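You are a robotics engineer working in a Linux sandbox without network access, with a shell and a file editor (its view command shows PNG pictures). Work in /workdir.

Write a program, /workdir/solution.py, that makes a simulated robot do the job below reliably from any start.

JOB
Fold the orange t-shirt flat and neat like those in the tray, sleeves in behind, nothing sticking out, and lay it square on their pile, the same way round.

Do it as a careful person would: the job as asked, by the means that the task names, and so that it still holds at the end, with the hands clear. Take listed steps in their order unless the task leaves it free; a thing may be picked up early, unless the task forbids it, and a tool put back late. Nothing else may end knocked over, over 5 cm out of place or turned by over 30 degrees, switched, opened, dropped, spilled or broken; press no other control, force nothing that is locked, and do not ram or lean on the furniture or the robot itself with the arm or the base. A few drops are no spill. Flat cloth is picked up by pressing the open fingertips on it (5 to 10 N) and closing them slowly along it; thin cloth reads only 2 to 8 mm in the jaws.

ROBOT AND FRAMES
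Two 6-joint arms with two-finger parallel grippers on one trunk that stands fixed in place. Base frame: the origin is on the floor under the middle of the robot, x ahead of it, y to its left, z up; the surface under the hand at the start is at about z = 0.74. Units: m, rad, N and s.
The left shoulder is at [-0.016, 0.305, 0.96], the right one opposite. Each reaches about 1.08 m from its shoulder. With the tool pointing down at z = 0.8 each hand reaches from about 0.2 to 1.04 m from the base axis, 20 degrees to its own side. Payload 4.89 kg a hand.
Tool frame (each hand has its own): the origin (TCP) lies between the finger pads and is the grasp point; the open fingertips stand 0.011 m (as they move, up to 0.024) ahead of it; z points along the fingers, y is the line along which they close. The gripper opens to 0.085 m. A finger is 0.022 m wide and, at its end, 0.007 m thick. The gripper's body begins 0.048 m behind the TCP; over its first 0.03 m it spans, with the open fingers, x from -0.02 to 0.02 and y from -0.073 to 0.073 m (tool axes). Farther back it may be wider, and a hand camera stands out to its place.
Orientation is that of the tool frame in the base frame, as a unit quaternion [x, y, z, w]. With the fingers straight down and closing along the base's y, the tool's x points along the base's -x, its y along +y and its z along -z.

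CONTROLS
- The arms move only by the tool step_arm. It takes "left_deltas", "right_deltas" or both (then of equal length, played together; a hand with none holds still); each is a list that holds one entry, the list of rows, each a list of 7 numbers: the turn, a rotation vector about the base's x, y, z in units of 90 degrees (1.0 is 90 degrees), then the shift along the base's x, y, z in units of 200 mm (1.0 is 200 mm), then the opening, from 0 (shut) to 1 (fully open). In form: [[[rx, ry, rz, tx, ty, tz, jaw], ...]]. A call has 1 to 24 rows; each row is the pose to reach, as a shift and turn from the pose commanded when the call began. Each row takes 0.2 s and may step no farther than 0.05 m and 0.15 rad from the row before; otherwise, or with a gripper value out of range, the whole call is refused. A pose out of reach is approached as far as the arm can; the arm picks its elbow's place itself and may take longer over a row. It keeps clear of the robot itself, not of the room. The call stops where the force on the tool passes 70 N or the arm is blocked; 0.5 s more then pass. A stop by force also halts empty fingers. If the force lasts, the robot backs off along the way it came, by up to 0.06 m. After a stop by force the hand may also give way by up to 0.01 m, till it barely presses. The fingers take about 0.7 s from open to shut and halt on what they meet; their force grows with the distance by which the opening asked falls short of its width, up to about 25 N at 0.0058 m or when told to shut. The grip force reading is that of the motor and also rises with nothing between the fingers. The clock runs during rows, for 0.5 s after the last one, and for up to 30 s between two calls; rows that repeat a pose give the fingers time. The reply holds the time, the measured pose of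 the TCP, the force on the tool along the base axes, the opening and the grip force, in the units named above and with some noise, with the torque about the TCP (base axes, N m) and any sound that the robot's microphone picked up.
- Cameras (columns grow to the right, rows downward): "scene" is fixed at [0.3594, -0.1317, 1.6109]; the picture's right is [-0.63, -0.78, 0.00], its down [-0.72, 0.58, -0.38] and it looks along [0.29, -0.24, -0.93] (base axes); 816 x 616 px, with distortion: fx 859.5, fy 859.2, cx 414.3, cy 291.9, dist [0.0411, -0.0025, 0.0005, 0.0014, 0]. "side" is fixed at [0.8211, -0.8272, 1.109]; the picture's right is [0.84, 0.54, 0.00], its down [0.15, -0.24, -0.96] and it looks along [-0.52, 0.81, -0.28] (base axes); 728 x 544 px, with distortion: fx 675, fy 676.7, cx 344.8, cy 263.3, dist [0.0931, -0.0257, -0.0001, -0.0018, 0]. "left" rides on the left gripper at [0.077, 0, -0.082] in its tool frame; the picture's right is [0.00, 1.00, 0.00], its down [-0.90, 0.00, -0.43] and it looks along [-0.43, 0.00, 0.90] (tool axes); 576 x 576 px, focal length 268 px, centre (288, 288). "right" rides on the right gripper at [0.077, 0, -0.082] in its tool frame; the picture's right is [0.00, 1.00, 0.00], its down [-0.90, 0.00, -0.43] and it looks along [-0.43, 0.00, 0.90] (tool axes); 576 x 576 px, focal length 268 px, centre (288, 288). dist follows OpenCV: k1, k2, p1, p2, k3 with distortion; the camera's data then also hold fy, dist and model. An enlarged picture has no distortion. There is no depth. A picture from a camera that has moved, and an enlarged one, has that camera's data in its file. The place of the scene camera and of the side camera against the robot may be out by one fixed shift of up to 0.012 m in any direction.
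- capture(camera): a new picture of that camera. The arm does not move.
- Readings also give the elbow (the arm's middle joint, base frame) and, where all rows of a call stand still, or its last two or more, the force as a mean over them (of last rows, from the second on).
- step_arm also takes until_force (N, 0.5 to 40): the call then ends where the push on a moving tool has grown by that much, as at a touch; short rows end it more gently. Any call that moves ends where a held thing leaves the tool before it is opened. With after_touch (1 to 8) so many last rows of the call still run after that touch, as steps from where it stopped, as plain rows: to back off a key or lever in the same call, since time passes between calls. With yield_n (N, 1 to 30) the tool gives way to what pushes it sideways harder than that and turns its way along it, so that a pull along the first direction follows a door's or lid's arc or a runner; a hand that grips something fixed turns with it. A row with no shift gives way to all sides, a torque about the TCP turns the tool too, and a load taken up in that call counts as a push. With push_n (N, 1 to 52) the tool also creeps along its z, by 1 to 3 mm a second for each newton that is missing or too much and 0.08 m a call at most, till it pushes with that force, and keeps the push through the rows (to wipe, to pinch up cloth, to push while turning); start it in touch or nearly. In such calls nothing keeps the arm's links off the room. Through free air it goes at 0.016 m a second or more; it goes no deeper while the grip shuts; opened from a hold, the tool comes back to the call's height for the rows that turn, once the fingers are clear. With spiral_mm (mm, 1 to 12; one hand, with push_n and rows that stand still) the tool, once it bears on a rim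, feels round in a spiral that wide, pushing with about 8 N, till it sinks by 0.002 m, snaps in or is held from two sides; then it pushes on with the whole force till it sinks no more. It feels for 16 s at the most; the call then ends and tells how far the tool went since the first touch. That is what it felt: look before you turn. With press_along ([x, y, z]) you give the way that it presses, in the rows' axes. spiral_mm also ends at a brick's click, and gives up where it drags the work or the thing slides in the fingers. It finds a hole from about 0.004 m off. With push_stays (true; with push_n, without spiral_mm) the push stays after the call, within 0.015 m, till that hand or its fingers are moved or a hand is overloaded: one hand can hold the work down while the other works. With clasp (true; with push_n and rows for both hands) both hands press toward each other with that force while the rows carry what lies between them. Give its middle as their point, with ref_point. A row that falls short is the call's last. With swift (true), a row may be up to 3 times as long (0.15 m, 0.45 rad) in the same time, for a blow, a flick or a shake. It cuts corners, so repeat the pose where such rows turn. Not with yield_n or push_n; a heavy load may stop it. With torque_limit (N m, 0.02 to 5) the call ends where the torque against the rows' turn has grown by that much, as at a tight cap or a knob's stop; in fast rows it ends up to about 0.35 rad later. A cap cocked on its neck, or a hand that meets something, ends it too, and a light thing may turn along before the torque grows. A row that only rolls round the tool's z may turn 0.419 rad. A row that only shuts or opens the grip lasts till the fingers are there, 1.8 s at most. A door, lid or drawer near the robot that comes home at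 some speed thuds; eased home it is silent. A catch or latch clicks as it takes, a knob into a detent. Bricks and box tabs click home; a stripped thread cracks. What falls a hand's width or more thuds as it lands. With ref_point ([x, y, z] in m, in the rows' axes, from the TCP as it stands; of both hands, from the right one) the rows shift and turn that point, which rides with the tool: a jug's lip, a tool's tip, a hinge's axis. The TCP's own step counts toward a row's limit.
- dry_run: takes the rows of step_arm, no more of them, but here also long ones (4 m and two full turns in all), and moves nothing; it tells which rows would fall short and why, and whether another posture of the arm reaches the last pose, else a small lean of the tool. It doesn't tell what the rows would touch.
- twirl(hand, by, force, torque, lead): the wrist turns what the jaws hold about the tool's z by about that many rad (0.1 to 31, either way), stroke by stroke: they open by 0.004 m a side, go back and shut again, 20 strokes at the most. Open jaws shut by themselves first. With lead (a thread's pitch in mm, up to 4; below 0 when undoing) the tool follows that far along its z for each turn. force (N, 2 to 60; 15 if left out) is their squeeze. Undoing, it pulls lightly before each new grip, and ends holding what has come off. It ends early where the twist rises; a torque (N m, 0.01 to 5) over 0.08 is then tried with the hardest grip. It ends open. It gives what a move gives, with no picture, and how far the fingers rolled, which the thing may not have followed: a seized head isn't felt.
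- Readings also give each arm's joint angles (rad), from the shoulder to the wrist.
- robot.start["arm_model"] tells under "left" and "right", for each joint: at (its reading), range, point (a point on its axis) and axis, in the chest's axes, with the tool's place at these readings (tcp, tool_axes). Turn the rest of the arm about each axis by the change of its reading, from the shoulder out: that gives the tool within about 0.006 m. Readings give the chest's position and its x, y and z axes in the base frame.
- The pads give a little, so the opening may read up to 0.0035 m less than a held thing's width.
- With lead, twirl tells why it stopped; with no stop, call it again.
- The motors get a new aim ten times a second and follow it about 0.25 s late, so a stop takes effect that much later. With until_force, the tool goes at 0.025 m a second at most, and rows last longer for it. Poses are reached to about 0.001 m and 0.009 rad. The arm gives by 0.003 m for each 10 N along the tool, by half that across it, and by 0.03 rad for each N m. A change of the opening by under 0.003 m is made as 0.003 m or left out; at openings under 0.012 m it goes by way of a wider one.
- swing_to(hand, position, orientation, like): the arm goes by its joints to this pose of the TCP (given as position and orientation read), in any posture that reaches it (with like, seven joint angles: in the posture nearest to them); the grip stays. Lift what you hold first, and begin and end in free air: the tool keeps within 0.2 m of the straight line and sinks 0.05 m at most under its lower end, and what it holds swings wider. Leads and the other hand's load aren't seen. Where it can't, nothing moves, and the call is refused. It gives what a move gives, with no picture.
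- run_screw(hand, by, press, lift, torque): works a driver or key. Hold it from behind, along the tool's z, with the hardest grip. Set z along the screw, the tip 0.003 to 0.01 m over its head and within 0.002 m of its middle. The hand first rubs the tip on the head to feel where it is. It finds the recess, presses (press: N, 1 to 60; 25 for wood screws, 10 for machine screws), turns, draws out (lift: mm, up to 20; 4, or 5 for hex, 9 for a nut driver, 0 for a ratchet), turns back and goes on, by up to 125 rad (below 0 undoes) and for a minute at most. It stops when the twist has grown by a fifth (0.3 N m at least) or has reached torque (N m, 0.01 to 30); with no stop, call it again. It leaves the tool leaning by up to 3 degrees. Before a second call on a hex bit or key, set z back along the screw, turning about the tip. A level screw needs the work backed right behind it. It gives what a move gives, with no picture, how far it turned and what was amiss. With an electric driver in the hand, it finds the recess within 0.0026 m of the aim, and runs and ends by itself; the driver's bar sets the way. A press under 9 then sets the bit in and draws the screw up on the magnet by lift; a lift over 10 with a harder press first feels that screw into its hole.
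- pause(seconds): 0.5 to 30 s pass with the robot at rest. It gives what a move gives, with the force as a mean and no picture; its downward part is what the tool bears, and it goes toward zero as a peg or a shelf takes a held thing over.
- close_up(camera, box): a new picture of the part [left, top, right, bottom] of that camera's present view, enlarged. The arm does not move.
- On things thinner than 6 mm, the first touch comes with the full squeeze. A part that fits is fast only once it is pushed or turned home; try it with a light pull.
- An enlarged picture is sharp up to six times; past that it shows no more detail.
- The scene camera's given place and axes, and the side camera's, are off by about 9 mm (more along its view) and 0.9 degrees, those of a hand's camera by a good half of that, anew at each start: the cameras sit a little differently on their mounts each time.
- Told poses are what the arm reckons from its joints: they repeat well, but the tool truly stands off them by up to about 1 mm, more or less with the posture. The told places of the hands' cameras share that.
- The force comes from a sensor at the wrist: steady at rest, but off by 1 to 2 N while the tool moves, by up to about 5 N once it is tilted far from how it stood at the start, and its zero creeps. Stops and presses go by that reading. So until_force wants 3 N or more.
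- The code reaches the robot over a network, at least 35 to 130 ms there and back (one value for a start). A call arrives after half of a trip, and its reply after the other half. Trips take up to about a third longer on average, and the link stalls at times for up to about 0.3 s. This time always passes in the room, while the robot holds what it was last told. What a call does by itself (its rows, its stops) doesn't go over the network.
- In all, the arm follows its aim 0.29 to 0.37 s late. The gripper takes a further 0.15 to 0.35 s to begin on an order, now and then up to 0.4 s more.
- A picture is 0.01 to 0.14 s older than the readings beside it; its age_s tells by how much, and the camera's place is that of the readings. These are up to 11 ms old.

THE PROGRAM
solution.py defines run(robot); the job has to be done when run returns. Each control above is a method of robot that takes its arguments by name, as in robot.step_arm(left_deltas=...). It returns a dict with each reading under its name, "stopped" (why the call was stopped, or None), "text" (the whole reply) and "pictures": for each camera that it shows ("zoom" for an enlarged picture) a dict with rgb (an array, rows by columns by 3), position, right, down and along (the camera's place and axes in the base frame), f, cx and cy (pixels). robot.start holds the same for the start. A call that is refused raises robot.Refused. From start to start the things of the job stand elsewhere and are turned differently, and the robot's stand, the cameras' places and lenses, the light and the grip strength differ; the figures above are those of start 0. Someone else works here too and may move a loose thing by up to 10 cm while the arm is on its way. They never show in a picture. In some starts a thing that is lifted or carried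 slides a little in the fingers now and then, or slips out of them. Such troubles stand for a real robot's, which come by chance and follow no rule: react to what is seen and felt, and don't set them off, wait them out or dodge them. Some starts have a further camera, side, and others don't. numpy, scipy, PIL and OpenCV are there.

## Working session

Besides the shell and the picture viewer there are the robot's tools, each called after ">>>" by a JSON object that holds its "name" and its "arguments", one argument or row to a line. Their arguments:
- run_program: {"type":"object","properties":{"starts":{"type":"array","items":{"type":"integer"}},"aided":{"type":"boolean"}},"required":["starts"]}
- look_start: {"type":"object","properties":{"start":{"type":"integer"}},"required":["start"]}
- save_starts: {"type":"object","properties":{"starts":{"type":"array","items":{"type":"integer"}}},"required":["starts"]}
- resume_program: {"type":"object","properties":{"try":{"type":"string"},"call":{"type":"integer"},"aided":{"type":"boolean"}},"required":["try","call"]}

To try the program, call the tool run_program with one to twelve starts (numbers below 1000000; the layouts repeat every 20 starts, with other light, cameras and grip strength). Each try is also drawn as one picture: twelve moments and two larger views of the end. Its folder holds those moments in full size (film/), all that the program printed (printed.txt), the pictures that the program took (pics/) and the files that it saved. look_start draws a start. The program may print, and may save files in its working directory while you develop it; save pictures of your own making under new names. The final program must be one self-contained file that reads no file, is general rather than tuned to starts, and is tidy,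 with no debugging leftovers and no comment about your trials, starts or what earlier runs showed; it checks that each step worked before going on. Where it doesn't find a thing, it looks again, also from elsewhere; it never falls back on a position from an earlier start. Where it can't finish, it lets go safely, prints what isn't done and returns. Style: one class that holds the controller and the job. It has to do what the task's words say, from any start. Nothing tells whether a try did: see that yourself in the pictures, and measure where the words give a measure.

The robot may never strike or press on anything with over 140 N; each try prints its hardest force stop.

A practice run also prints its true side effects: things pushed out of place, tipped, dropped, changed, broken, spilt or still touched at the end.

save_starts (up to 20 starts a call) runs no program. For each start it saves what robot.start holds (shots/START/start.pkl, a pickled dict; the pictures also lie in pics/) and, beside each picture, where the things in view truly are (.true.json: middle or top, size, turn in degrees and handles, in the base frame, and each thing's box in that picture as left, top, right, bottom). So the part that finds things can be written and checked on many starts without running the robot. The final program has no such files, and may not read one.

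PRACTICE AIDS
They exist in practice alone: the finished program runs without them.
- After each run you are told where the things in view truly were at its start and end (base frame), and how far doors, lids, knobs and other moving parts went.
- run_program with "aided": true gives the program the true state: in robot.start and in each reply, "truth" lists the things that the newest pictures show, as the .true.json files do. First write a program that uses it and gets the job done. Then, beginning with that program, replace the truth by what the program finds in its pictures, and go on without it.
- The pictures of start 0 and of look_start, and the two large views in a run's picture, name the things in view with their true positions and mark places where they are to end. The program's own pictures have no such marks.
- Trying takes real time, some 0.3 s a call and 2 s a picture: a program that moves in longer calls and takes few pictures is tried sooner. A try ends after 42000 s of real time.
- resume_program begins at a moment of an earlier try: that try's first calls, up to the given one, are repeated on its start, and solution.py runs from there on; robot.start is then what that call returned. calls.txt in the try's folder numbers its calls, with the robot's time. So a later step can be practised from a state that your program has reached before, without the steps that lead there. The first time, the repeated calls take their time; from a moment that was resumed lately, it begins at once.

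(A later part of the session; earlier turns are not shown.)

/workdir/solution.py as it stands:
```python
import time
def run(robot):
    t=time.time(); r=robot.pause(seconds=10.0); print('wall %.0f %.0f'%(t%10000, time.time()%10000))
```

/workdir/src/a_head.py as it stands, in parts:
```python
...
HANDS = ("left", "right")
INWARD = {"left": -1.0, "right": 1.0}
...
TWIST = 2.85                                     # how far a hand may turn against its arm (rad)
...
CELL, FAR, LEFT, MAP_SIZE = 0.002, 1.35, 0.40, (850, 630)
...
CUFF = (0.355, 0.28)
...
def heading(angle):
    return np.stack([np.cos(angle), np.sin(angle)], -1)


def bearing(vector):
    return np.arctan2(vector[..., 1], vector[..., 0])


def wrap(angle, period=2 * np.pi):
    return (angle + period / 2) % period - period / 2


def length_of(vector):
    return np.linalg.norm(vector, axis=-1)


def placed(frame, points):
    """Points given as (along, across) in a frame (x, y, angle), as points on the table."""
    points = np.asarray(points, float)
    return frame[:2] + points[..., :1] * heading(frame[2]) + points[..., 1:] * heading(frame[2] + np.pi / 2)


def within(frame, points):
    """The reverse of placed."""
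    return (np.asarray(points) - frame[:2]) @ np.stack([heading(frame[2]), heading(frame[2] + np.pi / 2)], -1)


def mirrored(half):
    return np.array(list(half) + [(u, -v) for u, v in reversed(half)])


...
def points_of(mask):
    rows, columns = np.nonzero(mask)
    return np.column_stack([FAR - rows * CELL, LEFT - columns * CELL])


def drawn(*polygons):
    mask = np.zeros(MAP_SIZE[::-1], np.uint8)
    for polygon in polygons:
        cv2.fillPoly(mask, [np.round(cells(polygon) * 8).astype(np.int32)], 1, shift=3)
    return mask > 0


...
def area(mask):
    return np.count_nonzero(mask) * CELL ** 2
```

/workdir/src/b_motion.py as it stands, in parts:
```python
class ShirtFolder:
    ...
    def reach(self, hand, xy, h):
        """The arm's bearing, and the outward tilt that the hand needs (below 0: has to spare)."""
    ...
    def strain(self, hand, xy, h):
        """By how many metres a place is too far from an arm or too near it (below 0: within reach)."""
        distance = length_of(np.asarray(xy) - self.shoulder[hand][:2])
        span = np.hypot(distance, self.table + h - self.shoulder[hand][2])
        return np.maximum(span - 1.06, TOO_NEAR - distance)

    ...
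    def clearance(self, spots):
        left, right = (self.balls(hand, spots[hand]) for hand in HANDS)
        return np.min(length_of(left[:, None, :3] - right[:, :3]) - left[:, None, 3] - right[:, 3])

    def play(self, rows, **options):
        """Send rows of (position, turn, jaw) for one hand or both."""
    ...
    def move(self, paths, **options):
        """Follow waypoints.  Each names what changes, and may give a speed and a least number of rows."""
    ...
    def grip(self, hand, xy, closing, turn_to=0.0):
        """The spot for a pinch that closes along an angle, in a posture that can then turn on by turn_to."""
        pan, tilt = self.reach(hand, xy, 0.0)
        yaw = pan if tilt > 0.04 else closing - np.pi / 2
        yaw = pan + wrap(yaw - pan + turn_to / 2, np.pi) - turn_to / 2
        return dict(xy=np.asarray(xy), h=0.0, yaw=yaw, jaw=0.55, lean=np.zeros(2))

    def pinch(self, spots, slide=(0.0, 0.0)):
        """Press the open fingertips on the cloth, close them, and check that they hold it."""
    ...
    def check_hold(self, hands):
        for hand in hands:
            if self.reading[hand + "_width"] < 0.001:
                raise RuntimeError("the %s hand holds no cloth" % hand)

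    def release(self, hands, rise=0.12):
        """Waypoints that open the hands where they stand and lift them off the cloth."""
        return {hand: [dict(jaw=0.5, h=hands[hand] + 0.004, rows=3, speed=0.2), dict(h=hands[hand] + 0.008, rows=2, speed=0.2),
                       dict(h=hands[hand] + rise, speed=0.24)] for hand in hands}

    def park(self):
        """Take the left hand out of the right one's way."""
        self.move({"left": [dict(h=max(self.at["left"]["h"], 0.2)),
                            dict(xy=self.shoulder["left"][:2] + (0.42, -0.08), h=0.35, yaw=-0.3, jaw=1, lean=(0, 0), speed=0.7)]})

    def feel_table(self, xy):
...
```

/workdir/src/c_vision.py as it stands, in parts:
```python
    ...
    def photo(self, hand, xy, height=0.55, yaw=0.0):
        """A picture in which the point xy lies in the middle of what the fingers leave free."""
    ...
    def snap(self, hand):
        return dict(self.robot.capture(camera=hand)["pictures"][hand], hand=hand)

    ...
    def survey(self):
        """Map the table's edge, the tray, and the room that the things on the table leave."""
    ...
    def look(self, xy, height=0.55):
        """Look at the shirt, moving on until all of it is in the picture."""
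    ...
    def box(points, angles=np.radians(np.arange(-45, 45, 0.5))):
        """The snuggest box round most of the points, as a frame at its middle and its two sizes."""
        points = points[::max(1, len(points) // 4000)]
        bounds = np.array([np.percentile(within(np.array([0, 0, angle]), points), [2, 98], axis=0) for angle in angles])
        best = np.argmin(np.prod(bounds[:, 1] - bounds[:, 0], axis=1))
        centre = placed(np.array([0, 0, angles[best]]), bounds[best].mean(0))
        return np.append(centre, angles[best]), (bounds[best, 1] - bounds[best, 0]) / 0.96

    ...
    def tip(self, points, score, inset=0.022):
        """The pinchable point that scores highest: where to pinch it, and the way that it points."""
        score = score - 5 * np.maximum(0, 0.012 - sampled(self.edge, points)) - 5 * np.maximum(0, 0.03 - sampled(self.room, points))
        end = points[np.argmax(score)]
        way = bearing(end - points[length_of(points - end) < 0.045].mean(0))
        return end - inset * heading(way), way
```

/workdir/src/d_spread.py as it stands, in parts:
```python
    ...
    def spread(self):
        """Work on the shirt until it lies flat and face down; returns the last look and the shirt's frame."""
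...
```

```bash
cd /workdir/src && cat > e_fold.py <<'E'
    # ------------------------------------------------------------------ folding (variants)

    def carry_over(self, xy, target, mode, via=None, land=0.012):
        way, distance = bearing(target - xy), length_of(target - xy)
        kind, pre, lean, jaw = mode
        pan = self.reach("right", xy, 0)[0]
        slide = np.zeros(2)
        if kind == "B":
            spot = dict(self.grip("right", xy, 0), yaw=pan + np.clip(wrap(way - pan), -TWIST, TWIST))
        elif kind == "A":
            spot, slide = self.grip("right", xy, way), 0.0425 * jaw * heading(way)
        else:
            spot = self.grip("right", xy, kind)
        spot.update(jaw=jaw, lean=-pre * heading(way))
        self.pinch({"right": spot}, slide)
        xy, target = xy + slide, target - slide
        path = [dict(h=0.015, speed=0.1), dict(xy=via, h=0.02, speed=0.2)] if via is not None else []
        xy = xy if via is None else via
        distance = length_of(target - xy)
        low = land + (0.014 * lean if kind == "A" else 0.008 * lean)
        for share, rise in ((0.15, 0.25), (0.5, 0.38), (0.85, 0.22), (1, 0)):
            path.append(dict(xy=xy + share * (target - xy), h=max(low, rise * distance + 0.008), speed=0.24,
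                             lean=(share * (lean + pre) - pre) * heading(way)))
        ahead = heading(way)
        path += [dict(xy=target + 0.002 * ahead, jaw=0.42, rows=3, speed=0.2), dict(xy=target + 0.004 * ahead, rows=2, speed=0.2),
                 dict(xy=target + 0.05 * ahead, h=low + 0.05, speed=0.15), dict(h=0.14, speed=0.4)]
        self.move({"right": path})

    def fold(self, view, frame, size):
        half = size[1] / 2 - 0.004
        V = self.variant
        for k, side in enumerate((1, -1)):
            local = within(frame, view["points"])
            edge = abs(np.median([(side * local[abs(local[:, 0] - u) < 0.004, 1]).max(initial=0) for u in (0.03, 0.06, 0.1)]))
            end, way = self.tip(view["points"], side * local[:, 1] + 0.35 * local[:, 0] - 5 * (local[:, 0] < 0.2), 0.02)
            cuff = np.array([CUFF[0] - 0.012, side * (CUFF[1] - 0.018)])
            off = length_of(within(frame, end) - cuff)
            self.log("cuff", side, np.round(within(frame, end), 3), "edge %.3f" % edge)
            self.carry_over(end, placed(frame, (cuff[0], 2 * side * half - cuff[1])), ("B", 0.0, 0.6, 0.55),
                            via=placed(frame, cuff) if off > 0.04 else None)
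            self.show(placed(frame, (0.24, 0)), "cuff")
            mode = V["hem"][k]
            if mode[0] == "A":
                point = (0.018, side * (edge - 0.03 + 0.0425 * mode[3]))
            elif mode[0] == "B":
                point = (0.028, side * (edge - 0.012))
            else:
                point = (0.018, side * (edge - 0.018))
                mode = (frame[2] + side * np.pi / 4,) + mode[1:]
            self.carry_over(placed(frame, point), placed(frame, (point[0], 2 * side * half - point[1])), mode)
            view = self.show(placed(frame, (0.24, 0)), "hem")
        local = within(frame, view["points"])
        top = local[:, 0].max()
        neck = local[abs(local[:, 1]) < 0.012, 0].max()
        self.log("strip top %.3f neck %.3f" % (top, neck))
        mode = V["half"]
        if mode == "two":
            mode = ("B", 0.4, 0.7, 0.45)
            if self.half_two(frame, local, top):
                mode = None
        if mode:
            u = neck - (0.013 if mode[0] == "B" else 0.036 - 0.0425 * mode[3])
            self.carry_over(placed(frame, (u, 0)), placed(frame, (top - u - 0.005, 0)), mode, land=0.018)
        return self.show(placed(frame, (0.12, 0)), "half")

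    def half_two(self, frame, local, top):
        left = 1 if np.cos(frame[2]) > 0 else -1
        way = frame[2] + np.pi
        spots, targets = {}, {}
        for hand, side in zip(HANDS, (left, -left)):
            u = local[abs(local[:, 1] - side * 0.08) < 0.01, 0].max() - 0.014
            xy, targets[hand] = placed(frame, (u, side * 0.08)), placed(frame, (top - u - 0.005, side * 0.08))
            pan = self.reach(hand, xy, 0)[0]
            spots[hand] = dict(self.grip(hand, xy, way + np.pi / 2), jaw=0.45)
            if max(self.strain(hand, xy, 0), self.strain(hand, targets[hand], 0)) > -0.01:
                return False
        ends = {hand: dict(spot, xy=targets[hand], h=0.02, lean=0.4 * heading(way)) for hand, spot in spots.items()}
        gap = min(self.clearance(spots), self.clearance(ends))
        self.log("two-handed half fold, gap %.3f" % gap)
        if gap < 0.005:
            return False
        self.pinch(spots)
        paths, ahead = {}, heading(way)
        for hand, spot in spots.items():
            xy, target = spot["xy"], targets[hand]
            paths[hand] = [dict(xy=xy + share * (target - xy), h=max(0.024, rise * 0.44 + 0.008), speed=0.24, lean=0.4 * share * ahead)
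                           for share, rise in ((0.15, 0.25), (0.5, 0.38), (0.85, 0.22), (1, 0))]
            paths[hand] += [dict(xy=target + 0.002 * ahead, jaw=0.42, rows=3, speed=0.2), dict(xy=target + 0.004 * ahead, rows=2, speed=0.2),
                            dict(xy=target + 0.02 * ahead, h=0.07, speed=0.15), dict(h=0.14, speed=0.4)]
        self.move(paths)
        self.park()
        return True

    def stack(self, view, toward_collar):
        pile, size = self.find_pile()
        frame, packet = self.box(view["points"], toward_collar + np.radians(np.arange(-10, 10, 0.5)))
        self.log("packet", np.round(frame, 3), np.round(packet, 3), "pile", np.round(pile, 3), np.round(size, 3))
        kind, unpinch, at_fold = self.variant["stack"]
        if at_fold:
            frame, pile = frame + (0, 0, np.pi), pile + (0, 0, np.pi)
        local = within(frame, view["points"])
        front = local[abs(local[:, 1]) < 0.012, 0].max()
        turn = wrap(pile[2] - frame[2])
        jaw = 0.55
        u = front - (0.032 if kind == "A" else 0.02)
        xy = placed(frame, (u, 0))
        spot = self.grip("right", xy, frame[2] + (0 if kind == "A" else np.pi / 2), turn)
        slide = -0.0425 * jaw * heading(frame[2]) * (kind == "A")
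        spot.update(h=0.006, jaw=jaw)
        self.pinch({"right": spot}, slide)
        u -= length_of(slide)
        drop = u + packet[0] / 2
        top = self.pile_top
        self.move({"right": [dict(xy=placed(frame, (u - 0.3 * drop, 0)), h=0.6 * drop, speed=0.2),
                             dict(xy=placed(frame, (u - 0.8 * drop, 0)), h=drop + top + 0.04, speed=0.2),
                             dict(xy=placed(pile, (u - drop - 0.025, 0)), yaw=spot["yaw"] + turn, speed=0.24), dict(rows=3, speed=0.24)]})
        self.check_hold(["right"])
        self.snap("right"); self.extra()
        target = placed(pile, (u, 0))
        self.move({"right": [dict(xy=placed(pile, (u - drop - 0.015, 0)), h=drop + top + 0.015, speed=0.2),
                             dict(xy=placed(pile, (u - 0.03, 0)), h=top + 0.04, speed=0.16), dict(xy=target, h=top + 0.016, speed=0.1)]})
        self.snap("right"); self.extra()
        back = length_of(slide) * heading(pile[2])
        if unpinch:
            position, rot = self.sent["right"]
            rows = [(position + np.append(back * s + 0.0012 * (i % 2) * heading(pile[2] + 1.57), 0), rot, jaw * s)
                    for i, s in enumerate([0] * 5 + [0.2, 0.4, 0.6, 0.8, 1, 1, 1])]
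            self.play({"right": rows}, push_n=3)
            self.move({"right": [dict(h=top + 0.12, speed=0.15)]})
        else:
            self.move({"right": [dict(xy=target + back + 0.002, jaw=jaw, rows=4, speed=0.2), dict(h=top + 0.02, rows=2, speed=0.2), dict(h=top + 0.12, speed=0.15)]})

    def run(self):
        self.park()
        self.survey()
        spot = points_of((self.edge > 0.08) & (self.room > 0.06))
        shirt = points_of(self.survey()).mean(0)
        self.feel_table(spot[np.argmin(abs(length_of(spot - shirt) - 0.24) + np.maximum(0, self.strain("right", spot, 0) + 0.1) + 0.1 * spot[:, 0])])
        self.calibrate()
        pile, size = self.find_pile()
        for _ in range(4):
            try:
                view, frame = self.spread()
                break
            except RuntimeError as trouble:
                self.log("TROUBLE", trouble)
                self.let_go()
        else:
            return
        view = self.fold(view, frame, size)
        self.stack(view, frame[2] + np.pi)
        self.final(pile)

    def let_go(self):
        holding = [hand for hand in HANDS if self.at[hand]["jaw"] < 0.1]
        if holding:
            self.move({hand: [dict(h=min(self.at[hand]["h"], 0.12), speed=0.3)] for hand in holding})
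            self.move(self.release({hand: self.at[hand]["h"] for hand in holding}))
        self.park()

E
cat > z_dev.py <<'E'

import os, time, json, pickle, traceback
A0, B0, B1, D0 = ("A", 0.0, 0.6, 0.4), ("B", 0.0, 0.7, 0.5), ("B", 0.4, 0.7, 0.5), ("D", 0.0, 0.0, 0.55)
HA, HB = ("A", 0.0, 0.6, 0.45), ("B", 0.4, 0.7, 0.45)
VARIANTS = [dict(hem=h, half=f, stack=s) for h, f, s in [
    ((B0, A0), HA, ("A", 0, 0)), ((B1, D0), "two", ("A", 1, 0)), ((A0, B1), HB, ("B", 1, 0)), ((D0, B0), HB, ("A", 0, 1)),
    ((B1, A0), "two", ("A", 0, 0)), ((B0, D0), HA, ("B", 0, 0)), ((A0, B0), HB, ("A", 1, 0)), ((D0, B1), HA, ("A", 1, 1)),
    ((B1, B0), "two", ("B", 1, 0)), ((B0, B1), HB, ("A", 0, 0)), ((B1, A0), HA, ("A", 1, 0)), ((B0, D0), "two", ("B", 0, 1))]]

class Tap:
    def __init__(self, robot, dev): self.r, self.d, self.start, self.Refused = robot, dev, robot.start, robot.Refused
    def __getattr__(self, name):
        def call(**kw):
            d = self.d
            try: r = getattr(self.r, name)(**kw)
            except self.r.Refused as e:
                d.log("REFUSED", name, e)
                if "press_along" not in kw: raise
                kw.pop("press_along"); r = getattr(self.r, name)(**kw)
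            d.calls += 1
            if name in ("capture", "close_up"):
                d.truth = {t["name"]: t for t in r.get("truth", [])[::-1]}
                d.pic = d.npic = d.npic + 1
                k, p = next(iter(r["pictures"].items()))
                if d.save: cv2.imwrite("p%03d.jpg" % d.npic, p["rgb"][..., ::-1], [1, 93])
                t = d.truth.get("orange t-shirt")
                d.meta.append(dict(n=d.npic, call=d.calls, cam=k, stage=d.stage, truth=d.truth, mount=d.mount, table=d.table, **{a: b for a, b in p.items() if a != "rgb"}))
            else:
                dt = r["time"] - d.now; d.now = r["time"]
                n = len(next(v for k, v in kw.items() if "deltas" in k)[0]) if name == "step_arm" else 0
                d.log("  #%d %s rows %d dt %.1f %s" % (d.calls, ",".join(k[:7] for k in kw), n, dt, (r["stopped"] or "")[:90]),
                      *["| %s %s w%.4f F%s" % (h[0], np.round(r[h + "_position"], 3).tolist(), r[h + "_width"], np.round(r[h + "_wrist_force"], 1).tolist()) for h in HANDS if h + "_deltas" in kw])
            return r
        return call

class Dev(ShirtFolder):
    save = True
    def __init__(self, robot):
        self.t0 = time.time(); self.now = 0; self.calls = self.npic = 0; self.meta = []; self.stage = "start"; self.truth = {}
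        self.number = int(os.getcwd().split("start")[-1].split("_")[0])
        self.variant = VARIANTS[self.number % 12]; self.file = open("log.txt", "w"); self.lays = 0
        super().__init__(Tap(robot, self))
    def log(self, *a):
        print("[%6.1f %5.0f]" % (self.now, time.time() - self.t0), *a, file=self.file, flush=True)
    def tee(self):
        t = self.truth.get("orange t-shirt")
        return t and "corners %s neck %s open %s top %s" % (t["own_corners"], t["neck"], t["lies_open"], t["top_z"])
    def mark(self, tag):
        self.meta[-1]["tag"] = tag; self.log("PIC", self.npic, tag, self.tee())
        with open("meta.pkl", "wb") as f: pickle.dump(dict(meta=self.meta, tint=self.tint), f)
    def show(self, xy, tag):
        view = self.look(xy, 0.45); self.mark(tag); return view
    def extra(self):
        for cam in ("side", "scene"):
            if cam in self.robot.start["pictures"]: self.robot.capture(camera=cam); self.mark("extra")
    def hovering(self, spots):
        for hand in spots: self.snap(hand); self.meta[-1]["spot"] = spots[hand]; self.mark("hover")
    def hanging(self, span):
        self.log("span %.3f" % span)
        if "side" in self.robot.start["pictures"]: self.robot.capture(camera="side"); self.mark("hang")
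    def judge(self, view):
        out = super().judge(view); self.mark("judge"); self.meta[-1]["judge"] = out
        self.log("JUDGE frame", np.round(out[0], 3), "spread %.3f sleeves %.2f up %d area %.4f" % (*out[1:], area(view["cloth"]))); return out
    def ready(self, view, frame, spread, sleeves, face_up, last):
        self.lays += last in ("hem", "shoulders")
        return not face_up and (spread > 0.93 and sleeves > 0.4 or self.lays >= 3 and spread > 0.85)
    def calibrate(self):
        fit = super().calibrate()
        self.log("CAL", np.round(np.degrees(fit.x[:3]), 2), np.round(fit.x[3:] * 1000, 1), "n", len(fit.fun[:-6]) // 2, "res", np.round(fit.fun[:-6], 1).tolist(), "table %.4f" % self.table)
    def find_pile(self):
        out = super().find_pile(); self.mark("pile"); t = self.truth.get("folded club shirt")
        self.log("PILE", np.round(out[0][:2], 3), "%.1f" % np.degrees(out[0][2]), np.round(out[1], 3), t and (t["centre"], t["yaw"])); return out
    def final(self, pile):
        self.photo("right", pile[:2] + (0.03, 0), 0.36); self.mark("final")
        self.photo("right", pile[:2], 0.22, -1.57); self.mark("final"); self.extra()
    def plan_lay(self, *a):
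        out = super().plan_lay(*a); self.log("plan cost %.3f end %s drag %.0f" % (out[0], np.round(out[1], 3), np.degrees(out[2]))); return out
def _stage(name):
    def wrapped(self, *a, **k):
        self.stage = name; self.log("STAGE", name, *[x for x in a if isinstance(x, tuple)]); out = getattr(ShirtFolder, name)(self, *a, **k)
        if name == "by_edge": self.log("did", out and out[0])
        return out
    setattr(Dev, name, wrapped)
for _n in ("by_tips", "by_corner", "by_edge", "fold", "stack", "carry_over"): _stage(_n)

def run(robot):
    d = Dev(robot)
    try: d.run()
    except Exception as e:
        d.log(traceback.format_exc()); print("CRASH", repr(e)[:150])
    with open("meta.pkl", "wb") as f: pickle.dump(dict(meta=d.meta, tint=d.tint), f)
E
cat > ../dev/sim.py <<'E'
"""Kinematic stand-in with a drawn table and a scripted shirt; exercises code paths, planners and row limits."""
import pickle, json, glob, numpy as np, sys, importlib.util, os, cv2, time
from scipy.spatial.transform import Rotation as Rot
spec = importlib.util.spec_from_file_location('s', '/workdir/solution.py'); S = importlib.util.module_from_spec(spec); spec.loader.exec_module(S)
def layout(k):
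    T = {}
    for f in glob.glob(f'/workdir/shots/{k}/pics/*.true.json'):
        for t in json.load(open(f))['things']: T.setdefault(t['name'], t)
    for f in glob.glob(f'/workdir/runs/006_start{k}/0*.pkl'):
        for t in pickle.load(open(f, 'rb')).get('truth', []): T.setdefault(t['name'], t)
    c = np.array(T['orange t-shirt']['centre']); N = np.round((c[:2] - [0.045, 0.005]) / 0.05) * 0.05 + [0.045, 0.005]
    g = lambda n, d: np.array([*T[n]['centre'][:2], np.radians(T[n]['yaw'] + 90)]) if n in T else np.array([*(N + d), 0.1])
    return N, g('wash tub', (0.29, 0.31)), g('shirt tray', (-0.02, -0.38))
def rect(a, b): return [(a / 2, b / 2), (a / 2, -b / 2), (-a / 2, -b / 2), (-a / 2, b / 2)]
def disc(c, r): return np.array(c) + r * S.heading(np.arange(0, 6.28, 0.3))
OR = (215, 120, 55)
class Fake:
    class Refused(Exception): pass
    def __init__(self, k):
        self.start = pickle.load(open(f'/workdir/shots/{k}/start.pkl', 'rb')); self.s = dict(self.start)
        self.N, self.tub, self.tray = layout(k); self.shirt = [(disc(self.N, 0.1), OR)]; self.worst = {}
    def draw(self):
        im = np.zeros((*S.MAP_SIZE[::-1], 3), np.uint8); im[:] = (150, 135, 125); N = self.N
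        im[S.drawn(N + np.array([(-.22, .51), (.565, .51), (.565, -.675), (-.22, -.675)]))] = (135, 145, 130)
        im[S.drawn(S.placed(self.tub, rect(.3, .23)))] = (80, 120, 170); im[S.drawn(S.placed(self.tray, rect(.32, .27)))] = (200, 160, 100)
        for poly, col in self.shirt: im[S.drawn(poly)] = col
        top = np.zeros_like(im); top[S.drawn(S.placed(self.tray, rect(.244, .215)))] = OR
        top[S.drawn(S.placed(self.tray, disc((0, 0), .037)), S.placed(self.tray, np.array(rect(.016, .11)) - (.08, 0)))] = (240, 235, 230)
        return im, top
    def step_arm(self, left_deltas=None, right_deltas=None, swift=False, **kw):
        k = 3 if swift else 1; self.s['stopped'] = None
        for h, d in (('left', left_deltas), ('right', right_deltas)):
            if d is None: continue
            json.dumps(d); rows = np.array(d[0]); assert 1 <= len(rows) <= 24 and 0 <= rows[:, 6].min() and rows[:, 6].max() <= 1
            p = np.vstack([[0, 0, 0], rows[:, 3:6] * 0.2]); R = Rot.from_rotvec(np.vstack([[0, 0, 0], rows[:, :3] * np.pi / 2]))
            assert np.linalg.norm(np.diff(p, axis=0), axis=1).max() <= 0.05 * k, ('step', h, np.linalg.norm(np.diff(p, axis=0), axis=1))
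            assert (R[1:] * R[:-1].inv()).magnitude().max() <= 0.15 * k, ('turn', h, (R[1:] * R[:-1].inv()).magnitude())
            pos = np.array(self.s[h + '_position']) + p[-1]
            if 'until_force' in kw and pos[2] < 0.764: pos[2] = 0.764; self.s['stopped'] = 'touch'
            elif 'until_force' in kw: pos = pos - 0.6 * p[-1]; self.s['stopped'] = 'touch'
            for q, r in zip(np.array(self.s[h + '_position']) + p[1:], R[1:] * Rot.from_quat(self.s[h + '_orientation'])):
                b = np.array([0.06, 0.42 if h == 'left' else -0.42, 0.96]); w = q - 0.242 * r.apply([0, 0, 1]); D = np.linalg.norm((w - b)[:2])
                pan = np.arctan2(*(w - b)[1::-1]) - S.INWARD[h] * np.arcsin(min(1, .134 / D)); et = np.array([-np.sin(pan), np.cos(pan), 0])
                l = np.cross(et, r.apply([0, 0, 1])); l /= np.linalg.norm(l); span = np.linalg.norm(w + .1 * l - S.INWARD[h] * .134 * et - b)
                q6 = abs(np.arctan2(np.cross(l, r.apply([1, 0, 0])) @ r.apply([0, 0, 1]), l @ r.apply([1, 0, 0])))
                for key, v in (('far', span - .815), ('near', .13 - span), ('inner', .15 - D), ('q6', q6 - 3.0)):
                    if v > 0 and v > self.worst.get((key, h, self.dev.stage), 0): self.worst[key, h, self.dev.stage] = round(float(v), 3)
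            self.s[h + '_position'] = list(pos); self.s[h + '_orientation'] = list((R[-1] * Rot.from_quat(self.s[h + '_orientation'])).as_quat())
            self.s[h + '_width'] = max(rows[-1, 6] * 0.085, 0.003); n = len(rows)
        gap = self.dev.clearance(self.dev.at)
        if gap < 0.02: self.worst['gap', self.dev.stage] = round(float(gap), 3)
        self.s['time'] += 0.2 * n + 0.8
        d = self.dev
        if d.stage == 'by_tips' and 'push_n' not in kw:
            for h in S.HANDS:
                if h + '_deltas' in dict(left_deltas=left_deltas, right_deltas=right_deltas) and (left_deltas if h == 'left' else right_deltas) and d.at[h]['jaw'] == 0 and abs(d.at[h]['h'] - .1) < 1e-6:
                    self.shirt = [(d.at[h]['xy'] + np.array([(0, 0), (.07, .3), (0, .43), (-.07, .25)]) * (1, S.INWARD[h]), OR)]
        return dict(self.s)
    def capture(self, camera):
        if camera not in S.HANDS: return dict(pictures={camera: self.start['pictures'][camera]})
        R = Rot.from_quat(self.s[camera + '_orientation']); e = np.array(self.s[camera + '_position']) + R.apply([0.077, 0, -0.082])
        p = dict(position=e, right=R.apply([0, 1, 0]), down=R.apply([-.903, 0, -.4295]), along=R.apply([-.4295, 0, .903]), f=267.6, cx=288., cy=288.)
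        out = None
        for im, z in zip(self.draw(), (0.742, 0.786)):
            H = np.array([[p['f'], 0, 287.5], [0, p['f'], 287.5], [0, 0, 1]]) @ np.array([p['right'], p['down'], p['along']]) @ [[0, -S.CELL, S.FAR - e[0]], [-S.CELL, 0, S.LEFT - e[1]], [0, 0, z - e[2]]]
            w = cv2.warpPerspective(im, H, (576, 576)); out = w if out is None else np.where(w[..., :1] > 100, w, out)
        return dict(pictures={camera: dict(p, rgb=out)})
    def pause(self, seconds): return dict(self.s)
def tee(frame, up):
    out = [(S.placed(frame, S.mirrored(S.BODY)), OR)] + [(S.placed(frame, np.multiply(S.SLEEVE, (1, s))), OR) for s in (1, -1)]
    return out + ([(S.placed(frame, disc((.35, 0), .037)), (240, 235, 230))] if up else [])
def script(fake, rng):
    D = S.Dev; D.save = False
    class T(D):
        def lay(self, outward, plan, drop, span=None, speed=0.3, **k):
            before = {h: self.at[h]['xy'] for h in S.HANDS}
            out = D.lay(self, outward, plan, drop, span, speed, **k); _, end, drag = plan[:3]; f = np.array([*end, drag])
            if self.stage == 'by_tips': fake.shirt = [(S.placed(f, [(0, .25), (0, -.25), (-.08, -.2), (-.24, 0), (-.1, .2)]), OR)]
            else:
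                if self.stage == 'by_corner': kind, fake.up = rng.choice(['hem', 'hem', 'side', 'edis']), rng.random() < .5
                else:
                    kind = 'hem' if S.within(fake.frame, before['left'])[0] < .2 else 'sh'
                    leading = fake.frame[2] + (np.pi if kind == 'hem' else 0); same = 0 if np.sin(S.bearing(before['left'] - before['right']) - leading) > 0 else np.pi
                    fake.up = fake.up != (np.cos(drag - same) < 0)
                fake.frame = {'hem': np.array([*S.placed(f, (.02, 0)), drag + np.pi]), 'sh': np.array([*S.placed(f, (-.415, 0)), drag]),
                              'side': np.array([*S.placed(f, (-.16, .2)), drag - np.pi / 2]), 'edis': np.array([*S.placed(f, (-.16, -.2)), drag + np.pi / 2])}[kind]
                fake.shirt = tee(fake.frame, fake.up); fake.story.append('%s%s%.0f(%.2f)' % (kind, '^' if fake.up else '_', np.degrees(S.wrap(drag)), plan[0]))
            return out
        def show(self, xy, tag):
            if tag == 'half': fake.shirt = [(S.placed(fake.frame, np.array(rect(.24, .21)) + (.12, 0)), OR), (S.placed(fake.frame, disc((.12, 0), .037)), (240, 235, 230))]
            return D.show(self, xy, tag)
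        def __init__(self, robot): fake.dev = self; D.__init__(self, robot)
    return T
if __name__ == '__main__':
    D0 = S.Dev
    for k in map(int, sys.argv[1:]):
        os.makedirs(f'/tmp/f_start{k}', exist_ok=True); os.chdir(f'/tmp/f_start{k}'); t = time.time()
        f = Fake(k % 20); f.story = []; S.Dev = D0; S.Dev = script(f, np.random.default_rng(k)); S.run(f)
        tr = [l.split('TROUBLE')[1].strip() for l in open('log.txt') if 'TROUBLE' in l]
        print(k, 't %.0f cpu %.0f' % (f.s['time'], time.time() - t), f.dev.stage, *f.story, f.worst, tr, flush=True)
E
cat > ../dev/mk.sh <<'E'
cd /workdir/src && cat a_head.py b_motion.py c_vision.py d_spread.py e_fold.py z_dev.py > ../solution.py
E
sh ../dev/mk.sh; cd ..; python3 dev/sim.py 0; tail -30 /tmp/f_start0/log.txt | cut -c1-200
```

```text
0 t 262 cpu 4 stack edis^0(0.20) sh_-160(0.10) {} []
[ 222.8     3] PIC 60 hover None
[ 224.6     3]   #158 right_d rows 5 dt 1.8  | r [0.445, -0.253, 0.767] w0.0382 F[0.0, 0.0, 0.0]
[ 227.2     3]   #159 right_d,push_n,press_a rows 9 dt 2.6  | r [0.463, -0.246, 0.767] w0.0030 F[0.0, 0.0, 0.0]
[ 232.4     3]   #160 right_d,swift rows 22 dt 5.2  | r [0.868, -0.099, 0.904] w0.0357 F[0.0, 0.0, 0.0]
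[ 234.4     3]   #161 right_d,swift rows 6 dt 2.0  | r [0.751, -0.145, 1.214] w0.0850 F[0.0, 0.0, 0.0]
[ 234.4     3] PIC 61 half None
[ 234.4     3] STAGE stack
[ 236.8     3]   #163 right_d,swift rows 8 dt 2.4  | r [0.566, -0.863, 1.184] w0.0850 F[0.0, 0.0, 0.0]
[ 238.2     4]   #165 right_d,swift rows 3 dt 1.4  | r [0.566, -0.863, 1.184] w0.0850 F[0.0, 0.0, 0.0]
[ 238.2     4] PIC 63 pile None
[ 238.2     4] PILE [ 0.522 -0.863] 10.5 [0.246 0.216] None
[ 238.2     4] packet [ 0.747 -0.144  6.637] [0.241 0.211] pile [ 0.522 -0.863  0.183] [0.246 0.216]
[ 241.0     4]   #167 right_d,swift rows 10 dt 2.8  | r [0.829, -0.114, 0.904] w0.0468 F[0.0, 0.0, 0.0]
[ 241.0     4] PIC 64 hover None
[ 242.6     4]   #169 right_d rows 4 dt 1.6  | r [0.829, -0.114, 0.773] w0.0468 F[0.0, 0.0, 0.0]
[ 245.2     4]   #170 right_d,push_n,press_a rows 9 dt 2.6  | r [0.807, -0.122, 0.773] w0.0030 F[0.0, 0.0, 0.0]
[ 250.8     4]   #171 right_d rows 24 dt 5.6  | r [0.395, -0.847, 1.036] w0.0030 F[0.0, 0.0, 0.0]
[ 252.4     4]   #172 right_d rows 4 dt 1.6  | r [0.378, -0.889, 1.036] w0.0030 F[0.0, 0.0, 0.0]
[ 252.4     4] PIC 66 extra None
[ 252.4     4] PIC 67 extra None
[ 255.4     4]   #176 right_d rows 11 dt 3.0  | r [0.585, -0.851, 0.826] w0.0030 F[0.0, 0.0, 0.0]
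[ 255.4     4] PIC 69 extra None
[ 255.4     4] PIC 70 extra None
[ 258.2     4]   #180 right_d rows 10 dt 2.8  | r [0.61, -0.845, 0.93] w0.0468 F[0.0, 0.0, 0.0]
[ 260.2     4]   #181 right_d,swift rows 6 dt 2.0  | r [0.572, -0.863, 1.124] w0.0850 F[0.0, 0.0, 0.0]
[ 260.2     4] PIC 71 final None
[ 262.2     4]   #183 right_d,swift rows 6 dt 2.0  | r [0.522, -0.9, 0.984] w0.0850 F[0.0, 0.0, 0.0]
[ 262.2     4] PIC 72 final None
[ 262.2     4] PIC 73 extra None
[ 262.2     4] PIC 74 extra None
```

```bash
cd /workdir && (python3 dev/sim.py 1 2 3 4 5 6 7 8 9 10 > /tmp/o1 & python3 dev/sim.py 11 12 13 14 15 16 17 18 19 30 26 21 > /tmp/o2; wait); cat /tmp/o1 /tmp/o2; grep -E "CAL|PILE|JUDGE" /tmp/f_start0/log.txt | cut -c1-170
```

```text
1 t 236 cpu 3 stack hem_20(0.21) {('far', 'right', 'carry_over'): 0.0} []
2 t 196 cpu 3 by_corner edis^-180(0.26) hem_30(0.33) {('gap', 'by_corner'): -0.011, ('far', 'left', 'by_corner'): 0.007} ['the tray was not found', 'the tray was not found', 'the tray was not found', 'the tray was not found']
3 t 261 cpu 4 stack edis^0(0.30) sh_-160(0.09) {('gap', 'by_corner'): 0.004, ('near', 'right', 'carry_over'): 0.004} []
4 t 264 cpu 4 stack side_-180(0.09) sh_-150(0.08) {} []
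5 t 238 cpu 3 stack side_-180(0.36) {} []
6 t 270 cpu 4 stack hem^0(0.14) sh_40(0.12) {('gap', 'by_edge'): -0.059, ('q6', 'right', 'stack'): 0.126} []
7 t 266 cpu 4 stack edis_-160(0.24) hem_-160(0.20) {('far', 'left', 'by_edge'): 0.023, ('near', 'right', 'carry_over'): 0.029} []
8 t 264 cpu 4 stack side_-150(0.16) sh_-140(0.15) {('q6', 'left', 'by_corner'): 0.078, ('far', 'right', 'carry_over'): 0.001} []
9 t 268 cpu 4 stack hem^0(0.16) sh_40(0.15) {('gap', 'by_edge'): -0.033} []
10 t 293 cpu 5 stack edis^-150(0.20) hem_40(0.16) hem_40(0.28) {('far', 'left', 'by_corner'): 0.018, ('gap', 'by_edge'): 0.009, ('far', 'left', 'by_edge'): 0.015, ('far', 'right', 'carry_over'): 0.003} []
11 t 260 cpu 4 stack hem^-180(0.09) sh_-180(0.12) {} []
12 t 241 cpu 3 stack side_0(0.24) {} []
13 t 239 cpu 3 stack edis_-160(0.25) {('near', 'right', 'carry_over'): 0.001} []
14 t 263 cpu 4 stack hem^-180(0.15) sh_-160(0.10) {('far', 'right', 'carry_over'): 0.018} []
15 t 239 cpu 3 stack edis_0(0.10) {} []
16 t 262 cpu 4 stack side^-150(0.20) sh_10(0.14) {('far', 'left', 'by_corner'): 0.021, ('near', 'right', 'carry_over'): 0.043} []
17 t 263 cpu 4 stack side^0(0.12) hem_-170(0.13) {('near', 'right', 'carry_over'): 0.078} []
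18 t 236 cpu 3 stack edis_-160(0.31) {('far', 'left', 'by_corner'): 0.004} []
19 t 261 cpu 4 stack side_-160(0.25) sh_-160(0.09) {} []
30 t 263 cpu 4 stack hem^-150(0.20) hem_40(0.35) {('far', 'left', 'by_corner'): 0.018, ('gap', 'by_edge'): -0.009, ('far', 'left', 'by_edge'): 0.026, ('far', 'right', 'carry_over'): 0.007} []
26 t 263 cpu 4 stack edis^0(0.14) sh_-140(0.16) {('far', 'right', 'carry_over'): 0.01} []
21 t 234 cpu 3 stack hem_20(0.21) {('far', 'right', 'carry_over'): 0.0} []
[  42.6     1] CAL [-0.05 -0.02  0.01] [ 1.000e-01 -4.000e-01 -2.000e-01  5.216e+02 -8.628e+02  7.861e+02] n 9 res [0.2, 0.3, 0.1, -0.3, -0.0, 0.3, -0.0, -0.2, 0.2, -0.2,
[  45.8     1] PILE [ 0.522 -0.863] 15.0 [0.246 0.216] None
[  55.2     1] JUDGE frame [ 0.296 -0.444  0.   ] spread 0.197 sleeves 0.00 up 0 area 0.0315
[ 112.2     2] JUDGE frame [ 0.269 -0.054  5.488] spread 0.450 sleeves 0.00 up 0 area 0.0717
[ 141.2     2] JUDGE frame [ 0.669 -0.681  1.579] spread 0.987 sleeves 0.86 up 1 area 0.1810
[ 169.4     3] JUDGE frame [ 0.86  -0.103  3.501] spread 0.994 sleeves 0.86 up 0 area 0.1809
[ 238.2     4] PILE [ 0.522 -0.863] 10.5 [0.246 0.216] None
```

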